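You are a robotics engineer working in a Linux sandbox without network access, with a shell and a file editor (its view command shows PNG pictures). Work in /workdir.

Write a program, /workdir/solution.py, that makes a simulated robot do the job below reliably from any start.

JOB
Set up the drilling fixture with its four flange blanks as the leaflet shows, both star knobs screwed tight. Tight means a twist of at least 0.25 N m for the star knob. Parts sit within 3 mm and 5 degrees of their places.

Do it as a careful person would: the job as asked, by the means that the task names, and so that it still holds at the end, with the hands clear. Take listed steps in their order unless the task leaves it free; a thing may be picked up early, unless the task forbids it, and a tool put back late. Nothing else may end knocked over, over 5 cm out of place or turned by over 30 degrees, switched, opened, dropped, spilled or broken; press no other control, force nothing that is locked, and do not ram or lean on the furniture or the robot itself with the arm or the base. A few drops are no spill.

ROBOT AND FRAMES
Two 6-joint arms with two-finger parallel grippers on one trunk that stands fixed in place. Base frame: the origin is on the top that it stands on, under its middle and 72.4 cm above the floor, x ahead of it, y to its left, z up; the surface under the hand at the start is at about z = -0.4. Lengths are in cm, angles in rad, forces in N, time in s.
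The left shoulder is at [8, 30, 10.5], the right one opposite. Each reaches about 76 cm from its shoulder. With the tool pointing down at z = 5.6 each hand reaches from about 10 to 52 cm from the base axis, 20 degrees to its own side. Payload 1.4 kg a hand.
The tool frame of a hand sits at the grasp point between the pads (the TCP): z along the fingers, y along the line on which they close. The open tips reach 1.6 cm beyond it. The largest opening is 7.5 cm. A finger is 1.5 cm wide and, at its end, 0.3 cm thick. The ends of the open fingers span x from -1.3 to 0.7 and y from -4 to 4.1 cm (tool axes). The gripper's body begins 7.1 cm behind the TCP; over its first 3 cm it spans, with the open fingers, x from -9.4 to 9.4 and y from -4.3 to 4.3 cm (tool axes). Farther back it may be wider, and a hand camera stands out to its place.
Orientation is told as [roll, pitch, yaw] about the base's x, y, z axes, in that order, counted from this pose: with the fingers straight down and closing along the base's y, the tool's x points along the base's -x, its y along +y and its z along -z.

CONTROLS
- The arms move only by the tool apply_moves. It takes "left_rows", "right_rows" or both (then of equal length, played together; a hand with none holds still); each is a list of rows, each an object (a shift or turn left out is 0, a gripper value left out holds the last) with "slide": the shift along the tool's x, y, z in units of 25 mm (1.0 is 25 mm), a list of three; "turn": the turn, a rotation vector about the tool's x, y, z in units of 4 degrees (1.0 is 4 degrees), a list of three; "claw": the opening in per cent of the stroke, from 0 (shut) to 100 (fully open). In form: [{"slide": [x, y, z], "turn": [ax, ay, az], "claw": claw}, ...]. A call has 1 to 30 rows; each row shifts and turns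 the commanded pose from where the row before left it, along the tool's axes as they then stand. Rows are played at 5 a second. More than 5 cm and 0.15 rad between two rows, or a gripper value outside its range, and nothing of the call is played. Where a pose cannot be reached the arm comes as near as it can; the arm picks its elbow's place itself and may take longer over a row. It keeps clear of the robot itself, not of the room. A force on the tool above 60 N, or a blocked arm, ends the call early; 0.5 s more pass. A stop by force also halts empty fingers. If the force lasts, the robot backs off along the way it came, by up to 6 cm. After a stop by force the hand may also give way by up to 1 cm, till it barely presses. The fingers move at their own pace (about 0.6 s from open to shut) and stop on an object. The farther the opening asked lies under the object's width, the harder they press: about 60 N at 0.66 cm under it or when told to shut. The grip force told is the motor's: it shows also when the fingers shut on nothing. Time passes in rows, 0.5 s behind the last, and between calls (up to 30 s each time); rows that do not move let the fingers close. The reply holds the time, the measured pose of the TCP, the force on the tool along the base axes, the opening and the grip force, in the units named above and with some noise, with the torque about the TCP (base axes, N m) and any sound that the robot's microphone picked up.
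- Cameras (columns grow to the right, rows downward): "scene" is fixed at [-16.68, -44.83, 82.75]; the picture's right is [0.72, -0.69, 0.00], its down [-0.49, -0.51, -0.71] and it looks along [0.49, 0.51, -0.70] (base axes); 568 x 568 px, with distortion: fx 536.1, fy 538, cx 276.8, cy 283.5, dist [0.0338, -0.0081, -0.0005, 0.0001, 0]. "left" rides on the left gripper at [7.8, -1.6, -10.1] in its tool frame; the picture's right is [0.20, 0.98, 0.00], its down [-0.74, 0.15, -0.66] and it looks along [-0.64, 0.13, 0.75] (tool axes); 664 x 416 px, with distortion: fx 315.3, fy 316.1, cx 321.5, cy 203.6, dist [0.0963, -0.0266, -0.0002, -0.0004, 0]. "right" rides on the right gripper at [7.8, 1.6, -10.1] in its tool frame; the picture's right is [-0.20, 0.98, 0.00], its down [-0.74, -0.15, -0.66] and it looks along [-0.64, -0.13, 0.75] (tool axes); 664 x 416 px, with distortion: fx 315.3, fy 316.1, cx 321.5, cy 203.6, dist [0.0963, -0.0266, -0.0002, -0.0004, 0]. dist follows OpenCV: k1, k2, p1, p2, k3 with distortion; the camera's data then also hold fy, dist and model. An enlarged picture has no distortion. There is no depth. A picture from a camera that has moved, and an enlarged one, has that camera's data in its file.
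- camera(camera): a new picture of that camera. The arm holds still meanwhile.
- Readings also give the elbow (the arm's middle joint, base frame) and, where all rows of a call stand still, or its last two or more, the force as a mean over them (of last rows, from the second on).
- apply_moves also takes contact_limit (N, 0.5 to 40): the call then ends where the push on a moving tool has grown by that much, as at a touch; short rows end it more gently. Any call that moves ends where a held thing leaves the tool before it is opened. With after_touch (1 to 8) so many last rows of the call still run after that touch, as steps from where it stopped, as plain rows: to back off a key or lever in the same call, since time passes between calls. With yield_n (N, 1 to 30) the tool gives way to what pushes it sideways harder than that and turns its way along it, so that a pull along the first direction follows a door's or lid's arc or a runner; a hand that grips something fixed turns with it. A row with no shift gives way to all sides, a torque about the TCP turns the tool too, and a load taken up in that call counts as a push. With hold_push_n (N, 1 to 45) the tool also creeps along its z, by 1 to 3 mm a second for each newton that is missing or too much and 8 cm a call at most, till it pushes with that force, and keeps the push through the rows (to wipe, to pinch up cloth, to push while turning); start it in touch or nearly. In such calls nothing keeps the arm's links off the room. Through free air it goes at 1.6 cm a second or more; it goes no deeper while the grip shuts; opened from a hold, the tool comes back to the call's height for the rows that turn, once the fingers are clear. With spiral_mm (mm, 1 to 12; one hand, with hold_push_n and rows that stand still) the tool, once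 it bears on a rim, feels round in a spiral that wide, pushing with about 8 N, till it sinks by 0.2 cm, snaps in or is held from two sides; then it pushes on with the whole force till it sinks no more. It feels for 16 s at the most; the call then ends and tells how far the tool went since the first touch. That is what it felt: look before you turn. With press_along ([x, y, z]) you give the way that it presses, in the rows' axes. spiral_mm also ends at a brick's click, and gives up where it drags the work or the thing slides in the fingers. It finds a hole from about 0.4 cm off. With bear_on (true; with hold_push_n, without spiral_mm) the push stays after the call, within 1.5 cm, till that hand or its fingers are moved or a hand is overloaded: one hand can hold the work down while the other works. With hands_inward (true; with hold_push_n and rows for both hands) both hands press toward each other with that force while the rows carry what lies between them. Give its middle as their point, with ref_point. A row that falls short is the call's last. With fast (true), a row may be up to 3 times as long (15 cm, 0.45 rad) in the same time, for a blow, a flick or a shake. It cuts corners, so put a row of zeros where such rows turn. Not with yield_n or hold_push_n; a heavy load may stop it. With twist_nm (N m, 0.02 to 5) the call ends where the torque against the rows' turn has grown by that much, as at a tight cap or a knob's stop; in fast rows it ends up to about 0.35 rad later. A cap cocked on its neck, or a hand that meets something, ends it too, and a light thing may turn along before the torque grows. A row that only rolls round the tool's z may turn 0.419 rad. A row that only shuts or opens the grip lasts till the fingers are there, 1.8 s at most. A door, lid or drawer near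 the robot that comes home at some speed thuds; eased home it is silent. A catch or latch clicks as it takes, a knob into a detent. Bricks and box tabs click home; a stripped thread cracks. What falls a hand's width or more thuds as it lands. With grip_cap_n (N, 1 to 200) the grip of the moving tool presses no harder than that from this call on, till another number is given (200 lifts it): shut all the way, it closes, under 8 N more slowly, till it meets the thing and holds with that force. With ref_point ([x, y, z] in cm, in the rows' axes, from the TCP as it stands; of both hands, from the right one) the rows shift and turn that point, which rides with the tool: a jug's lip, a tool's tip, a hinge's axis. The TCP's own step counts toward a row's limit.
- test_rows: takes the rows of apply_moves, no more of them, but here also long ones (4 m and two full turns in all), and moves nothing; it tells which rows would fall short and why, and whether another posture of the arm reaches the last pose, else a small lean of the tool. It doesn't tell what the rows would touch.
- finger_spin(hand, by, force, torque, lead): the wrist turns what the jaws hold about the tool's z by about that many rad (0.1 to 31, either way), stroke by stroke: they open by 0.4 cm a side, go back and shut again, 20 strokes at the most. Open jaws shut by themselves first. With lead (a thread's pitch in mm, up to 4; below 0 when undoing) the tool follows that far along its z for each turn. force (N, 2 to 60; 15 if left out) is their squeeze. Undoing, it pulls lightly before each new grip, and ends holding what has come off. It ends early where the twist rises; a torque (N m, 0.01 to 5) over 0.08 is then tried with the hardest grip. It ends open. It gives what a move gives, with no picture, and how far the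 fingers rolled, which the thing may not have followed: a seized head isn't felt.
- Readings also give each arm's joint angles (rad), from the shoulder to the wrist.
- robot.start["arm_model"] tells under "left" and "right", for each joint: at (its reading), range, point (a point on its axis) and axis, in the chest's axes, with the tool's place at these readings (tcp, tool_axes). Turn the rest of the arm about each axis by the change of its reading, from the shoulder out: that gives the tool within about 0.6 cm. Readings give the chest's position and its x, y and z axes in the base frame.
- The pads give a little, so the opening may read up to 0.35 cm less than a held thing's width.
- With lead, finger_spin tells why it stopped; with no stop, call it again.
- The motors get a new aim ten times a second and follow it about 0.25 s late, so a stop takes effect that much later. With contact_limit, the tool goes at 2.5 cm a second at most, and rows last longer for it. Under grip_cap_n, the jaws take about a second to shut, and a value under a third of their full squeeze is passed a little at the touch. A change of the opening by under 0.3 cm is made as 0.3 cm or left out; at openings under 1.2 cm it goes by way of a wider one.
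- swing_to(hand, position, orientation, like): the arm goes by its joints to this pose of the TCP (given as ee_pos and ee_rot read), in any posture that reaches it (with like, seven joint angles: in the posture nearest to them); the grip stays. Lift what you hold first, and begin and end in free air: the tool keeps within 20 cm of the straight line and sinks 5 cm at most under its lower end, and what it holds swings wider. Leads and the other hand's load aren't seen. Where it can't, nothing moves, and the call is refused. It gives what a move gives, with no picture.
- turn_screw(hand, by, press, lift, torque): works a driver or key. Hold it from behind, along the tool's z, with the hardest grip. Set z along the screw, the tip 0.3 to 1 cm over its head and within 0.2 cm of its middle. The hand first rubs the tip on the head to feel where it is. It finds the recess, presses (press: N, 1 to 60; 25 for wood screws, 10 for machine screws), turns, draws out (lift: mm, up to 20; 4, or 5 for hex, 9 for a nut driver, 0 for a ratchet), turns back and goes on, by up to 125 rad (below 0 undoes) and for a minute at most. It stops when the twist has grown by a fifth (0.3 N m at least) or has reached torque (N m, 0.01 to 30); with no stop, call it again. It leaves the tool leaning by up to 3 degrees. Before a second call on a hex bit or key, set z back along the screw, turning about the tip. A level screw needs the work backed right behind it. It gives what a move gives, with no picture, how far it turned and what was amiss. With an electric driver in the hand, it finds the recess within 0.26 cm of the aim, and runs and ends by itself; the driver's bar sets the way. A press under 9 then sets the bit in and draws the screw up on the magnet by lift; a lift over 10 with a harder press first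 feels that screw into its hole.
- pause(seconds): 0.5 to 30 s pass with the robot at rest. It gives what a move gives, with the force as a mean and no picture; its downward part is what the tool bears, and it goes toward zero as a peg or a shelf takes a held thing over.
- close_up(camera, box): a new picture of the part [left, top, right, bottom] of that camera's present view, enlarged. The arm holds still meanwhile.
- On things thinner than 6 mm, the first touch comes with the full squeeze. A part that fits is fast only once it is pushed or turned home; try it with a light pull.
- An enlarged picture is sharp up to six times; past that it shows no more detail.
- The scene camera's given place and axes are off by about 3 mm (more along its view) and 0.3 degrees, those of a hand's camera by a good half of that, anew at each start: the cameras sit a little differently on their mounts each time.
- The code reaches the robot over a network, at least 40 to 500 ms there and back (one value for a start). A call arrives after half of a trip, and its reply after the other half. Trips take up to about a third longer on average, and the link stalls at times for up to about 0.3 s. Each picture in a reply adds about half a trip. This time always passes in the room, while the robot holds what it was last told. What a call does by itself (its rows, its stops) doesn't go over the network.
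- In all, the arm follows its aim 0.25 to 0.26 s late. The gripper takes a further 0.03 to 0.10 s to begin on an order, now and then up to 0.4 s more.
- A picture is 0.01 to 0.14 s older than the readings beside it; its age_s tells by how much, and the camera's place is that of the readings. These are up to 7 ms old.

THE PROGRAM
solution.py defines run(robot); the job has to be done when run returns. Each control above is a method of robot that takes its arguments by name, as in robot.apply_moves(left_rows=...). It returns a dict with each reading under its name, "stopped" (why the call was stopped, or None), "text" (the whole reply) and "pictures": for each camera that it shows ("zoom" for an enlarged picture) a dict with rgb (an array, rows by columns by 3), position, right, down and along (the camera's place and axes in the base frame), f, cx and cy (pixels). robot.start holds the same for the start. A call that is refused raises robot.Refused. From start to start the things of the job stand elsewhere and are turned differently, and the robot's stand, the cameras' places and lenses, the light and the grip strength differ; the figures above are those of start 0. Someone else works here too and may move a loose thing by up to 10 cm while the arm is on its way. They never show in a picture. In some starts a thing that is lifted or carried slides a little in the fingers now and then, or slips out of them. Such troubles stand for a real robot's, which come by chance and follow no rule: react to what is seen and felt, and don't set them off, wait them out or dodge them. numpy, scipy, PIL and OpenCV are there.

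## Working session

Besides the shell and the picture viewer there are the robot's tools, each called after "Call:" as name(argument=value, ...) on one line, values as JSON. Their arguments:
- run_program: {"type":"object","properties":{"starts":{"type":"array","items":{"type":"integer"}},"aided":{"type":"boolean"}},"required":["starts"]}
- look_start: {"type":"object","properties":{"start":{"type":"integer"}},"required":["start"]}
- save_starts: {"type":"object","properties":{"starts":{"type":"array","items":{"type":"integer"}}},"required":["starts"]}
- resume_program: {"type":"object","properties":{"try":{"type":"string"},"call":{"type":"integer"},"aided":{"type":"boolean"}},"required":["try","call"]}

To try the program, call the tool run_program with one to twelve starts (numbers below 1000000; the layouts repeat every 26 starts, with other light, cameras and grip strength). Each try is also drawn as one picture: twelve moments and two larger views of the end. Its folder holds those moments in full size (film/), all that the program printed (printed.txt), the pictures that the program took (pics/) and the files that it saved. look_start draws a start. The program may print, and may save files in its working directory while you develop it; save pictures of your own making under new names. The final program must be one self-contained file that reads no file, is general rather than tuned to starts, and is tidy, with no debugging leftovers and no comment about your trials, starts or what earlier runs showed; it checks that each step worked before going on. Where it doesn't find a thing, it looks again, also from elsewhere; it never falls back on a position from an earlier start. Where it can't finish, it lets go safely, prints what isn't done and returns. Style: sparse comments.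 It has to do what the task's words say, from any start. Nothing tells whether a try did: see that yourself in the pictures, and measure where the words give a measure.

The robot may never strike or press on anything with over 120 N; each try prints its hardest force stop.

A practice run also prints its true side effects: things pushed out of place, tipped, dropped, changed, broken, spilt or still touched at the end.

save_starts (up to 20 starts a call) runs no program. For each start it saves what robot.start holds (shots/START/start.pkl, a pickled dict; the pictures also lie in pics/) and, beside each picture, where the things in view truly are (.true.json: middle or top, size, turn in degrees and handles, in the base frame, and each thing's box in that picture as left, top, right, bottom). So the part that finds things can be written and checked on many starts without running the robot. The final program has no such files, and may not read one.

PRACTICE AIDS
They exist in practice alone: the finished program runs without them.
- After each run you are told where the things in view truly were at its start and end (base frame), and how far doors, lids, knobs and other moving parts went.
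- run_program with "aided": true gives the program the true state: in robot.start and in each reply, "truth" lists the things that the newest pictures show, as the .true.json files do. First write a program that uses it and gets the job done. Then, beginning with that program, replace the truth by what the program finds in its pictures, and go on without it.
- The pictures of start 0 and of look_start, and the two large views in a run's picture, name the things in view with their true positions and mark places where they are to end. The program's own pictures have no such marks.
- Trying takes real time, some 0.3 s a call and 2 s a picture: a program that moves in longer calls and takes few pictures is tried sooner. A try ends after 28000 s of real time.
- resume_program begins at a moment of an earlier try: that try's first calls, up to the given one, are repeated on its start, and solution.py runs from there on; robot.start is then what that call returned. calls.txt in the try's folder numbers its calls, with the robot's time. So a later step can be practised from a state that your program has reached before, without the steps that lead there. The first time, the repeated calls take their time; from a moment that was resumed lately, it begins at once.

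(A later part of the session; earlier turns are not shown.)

View /tmp/a.png

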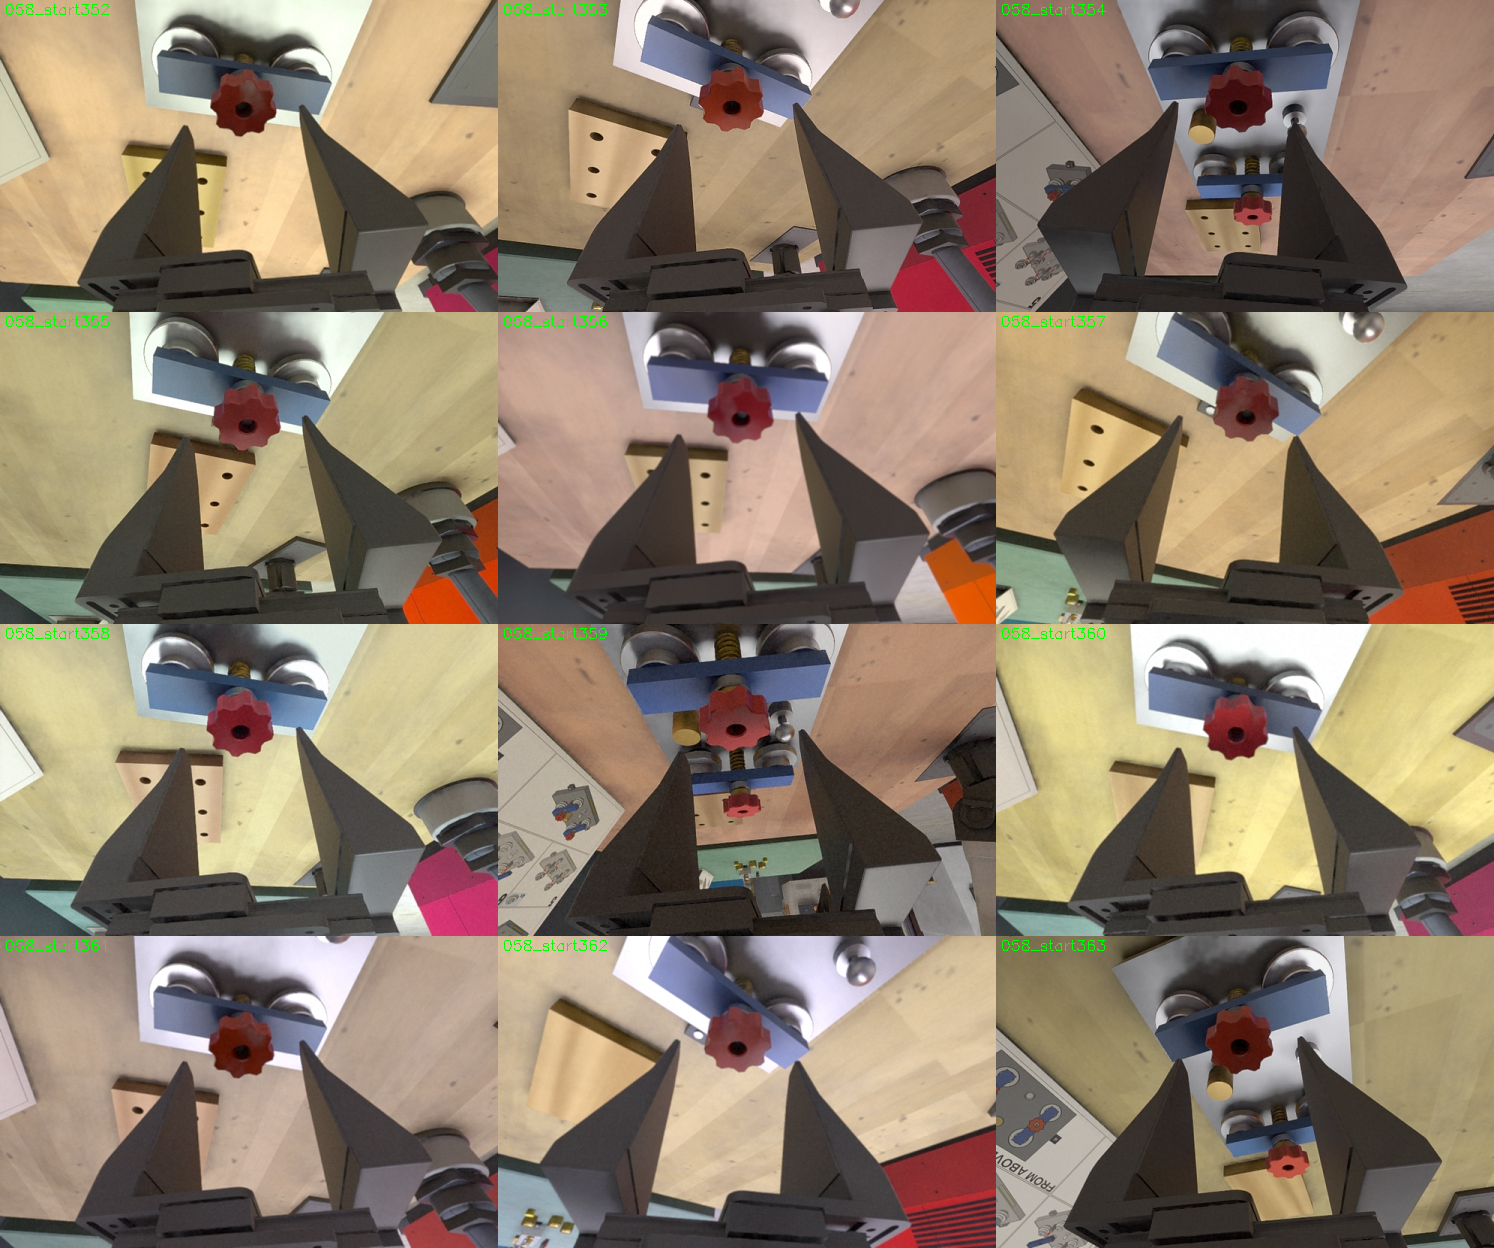

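View /tmp/b.png

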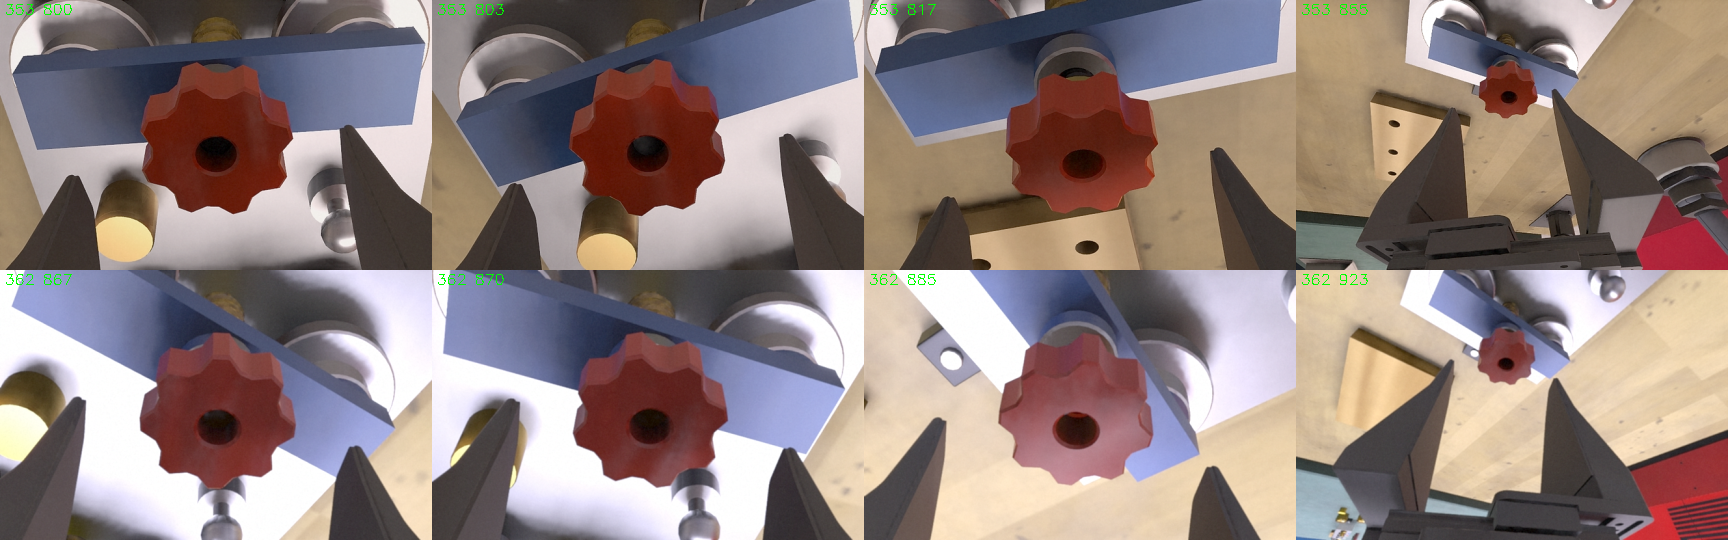

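View /tmp/c.png

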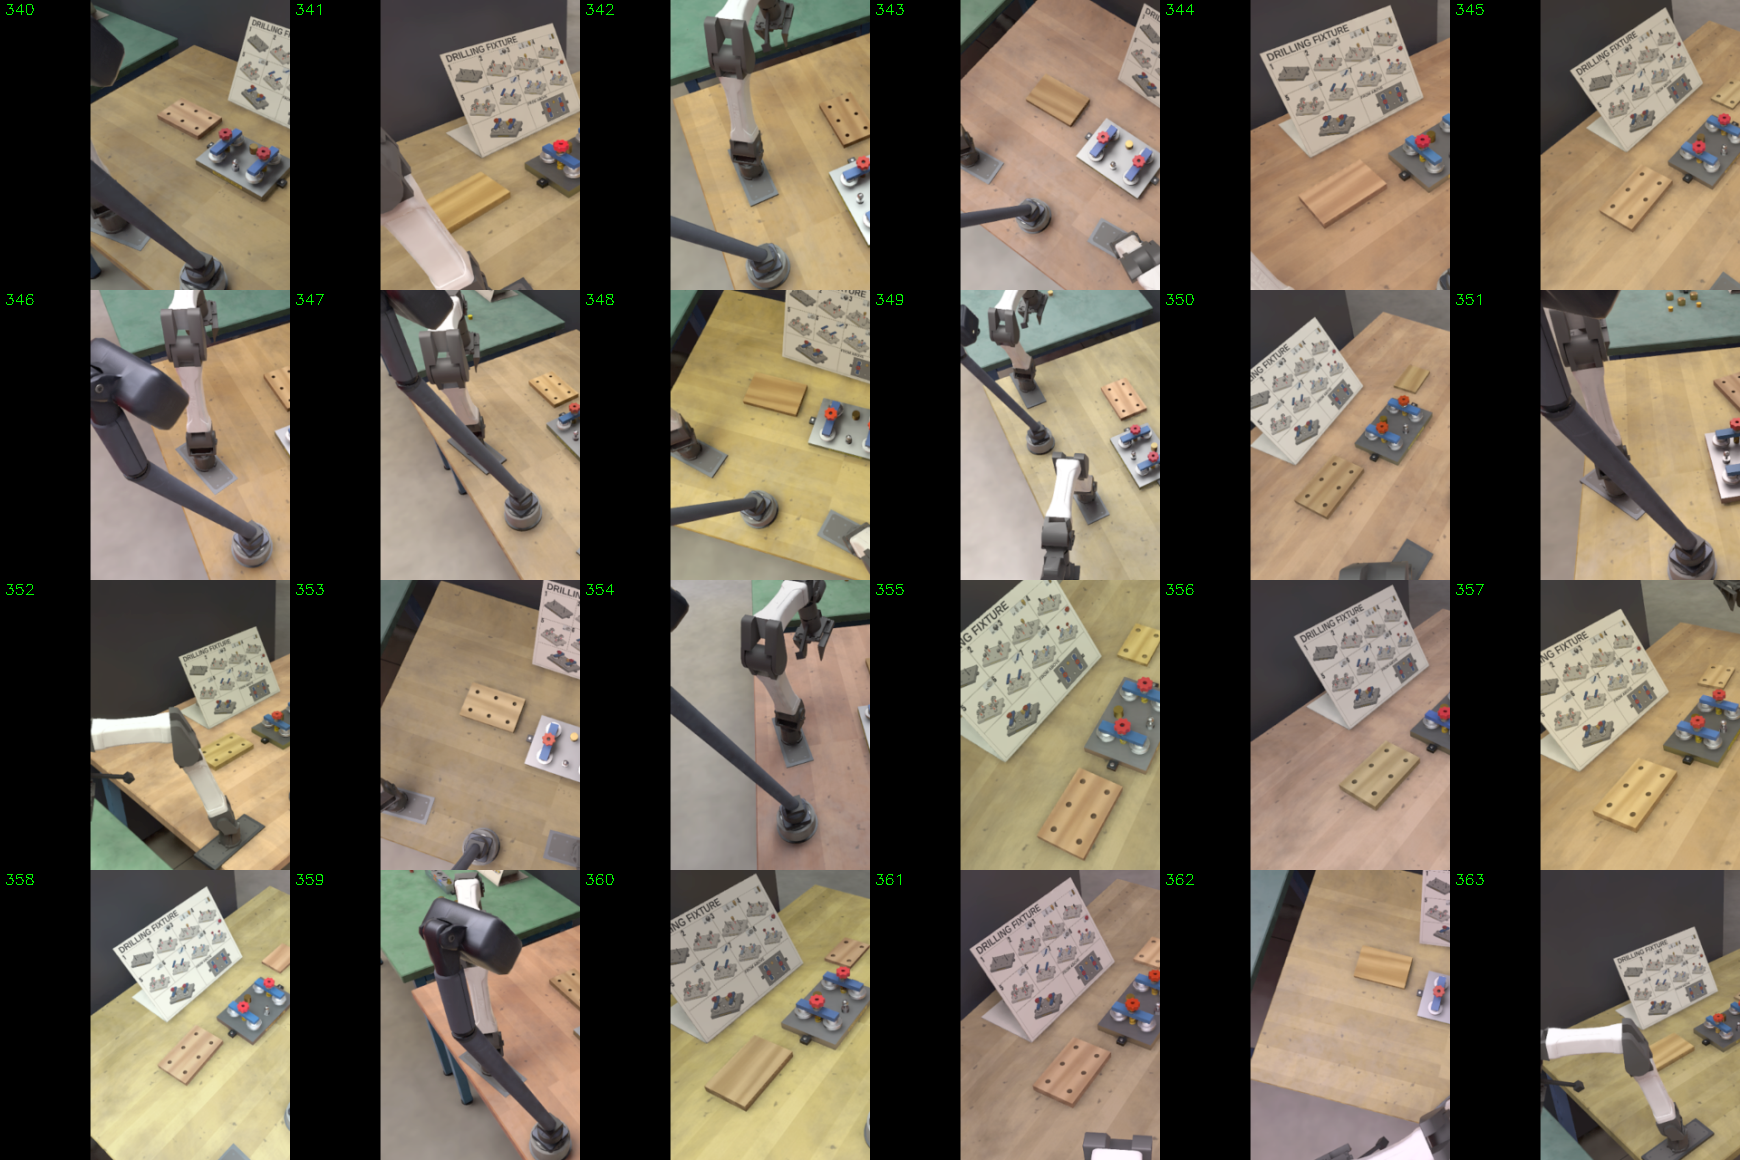

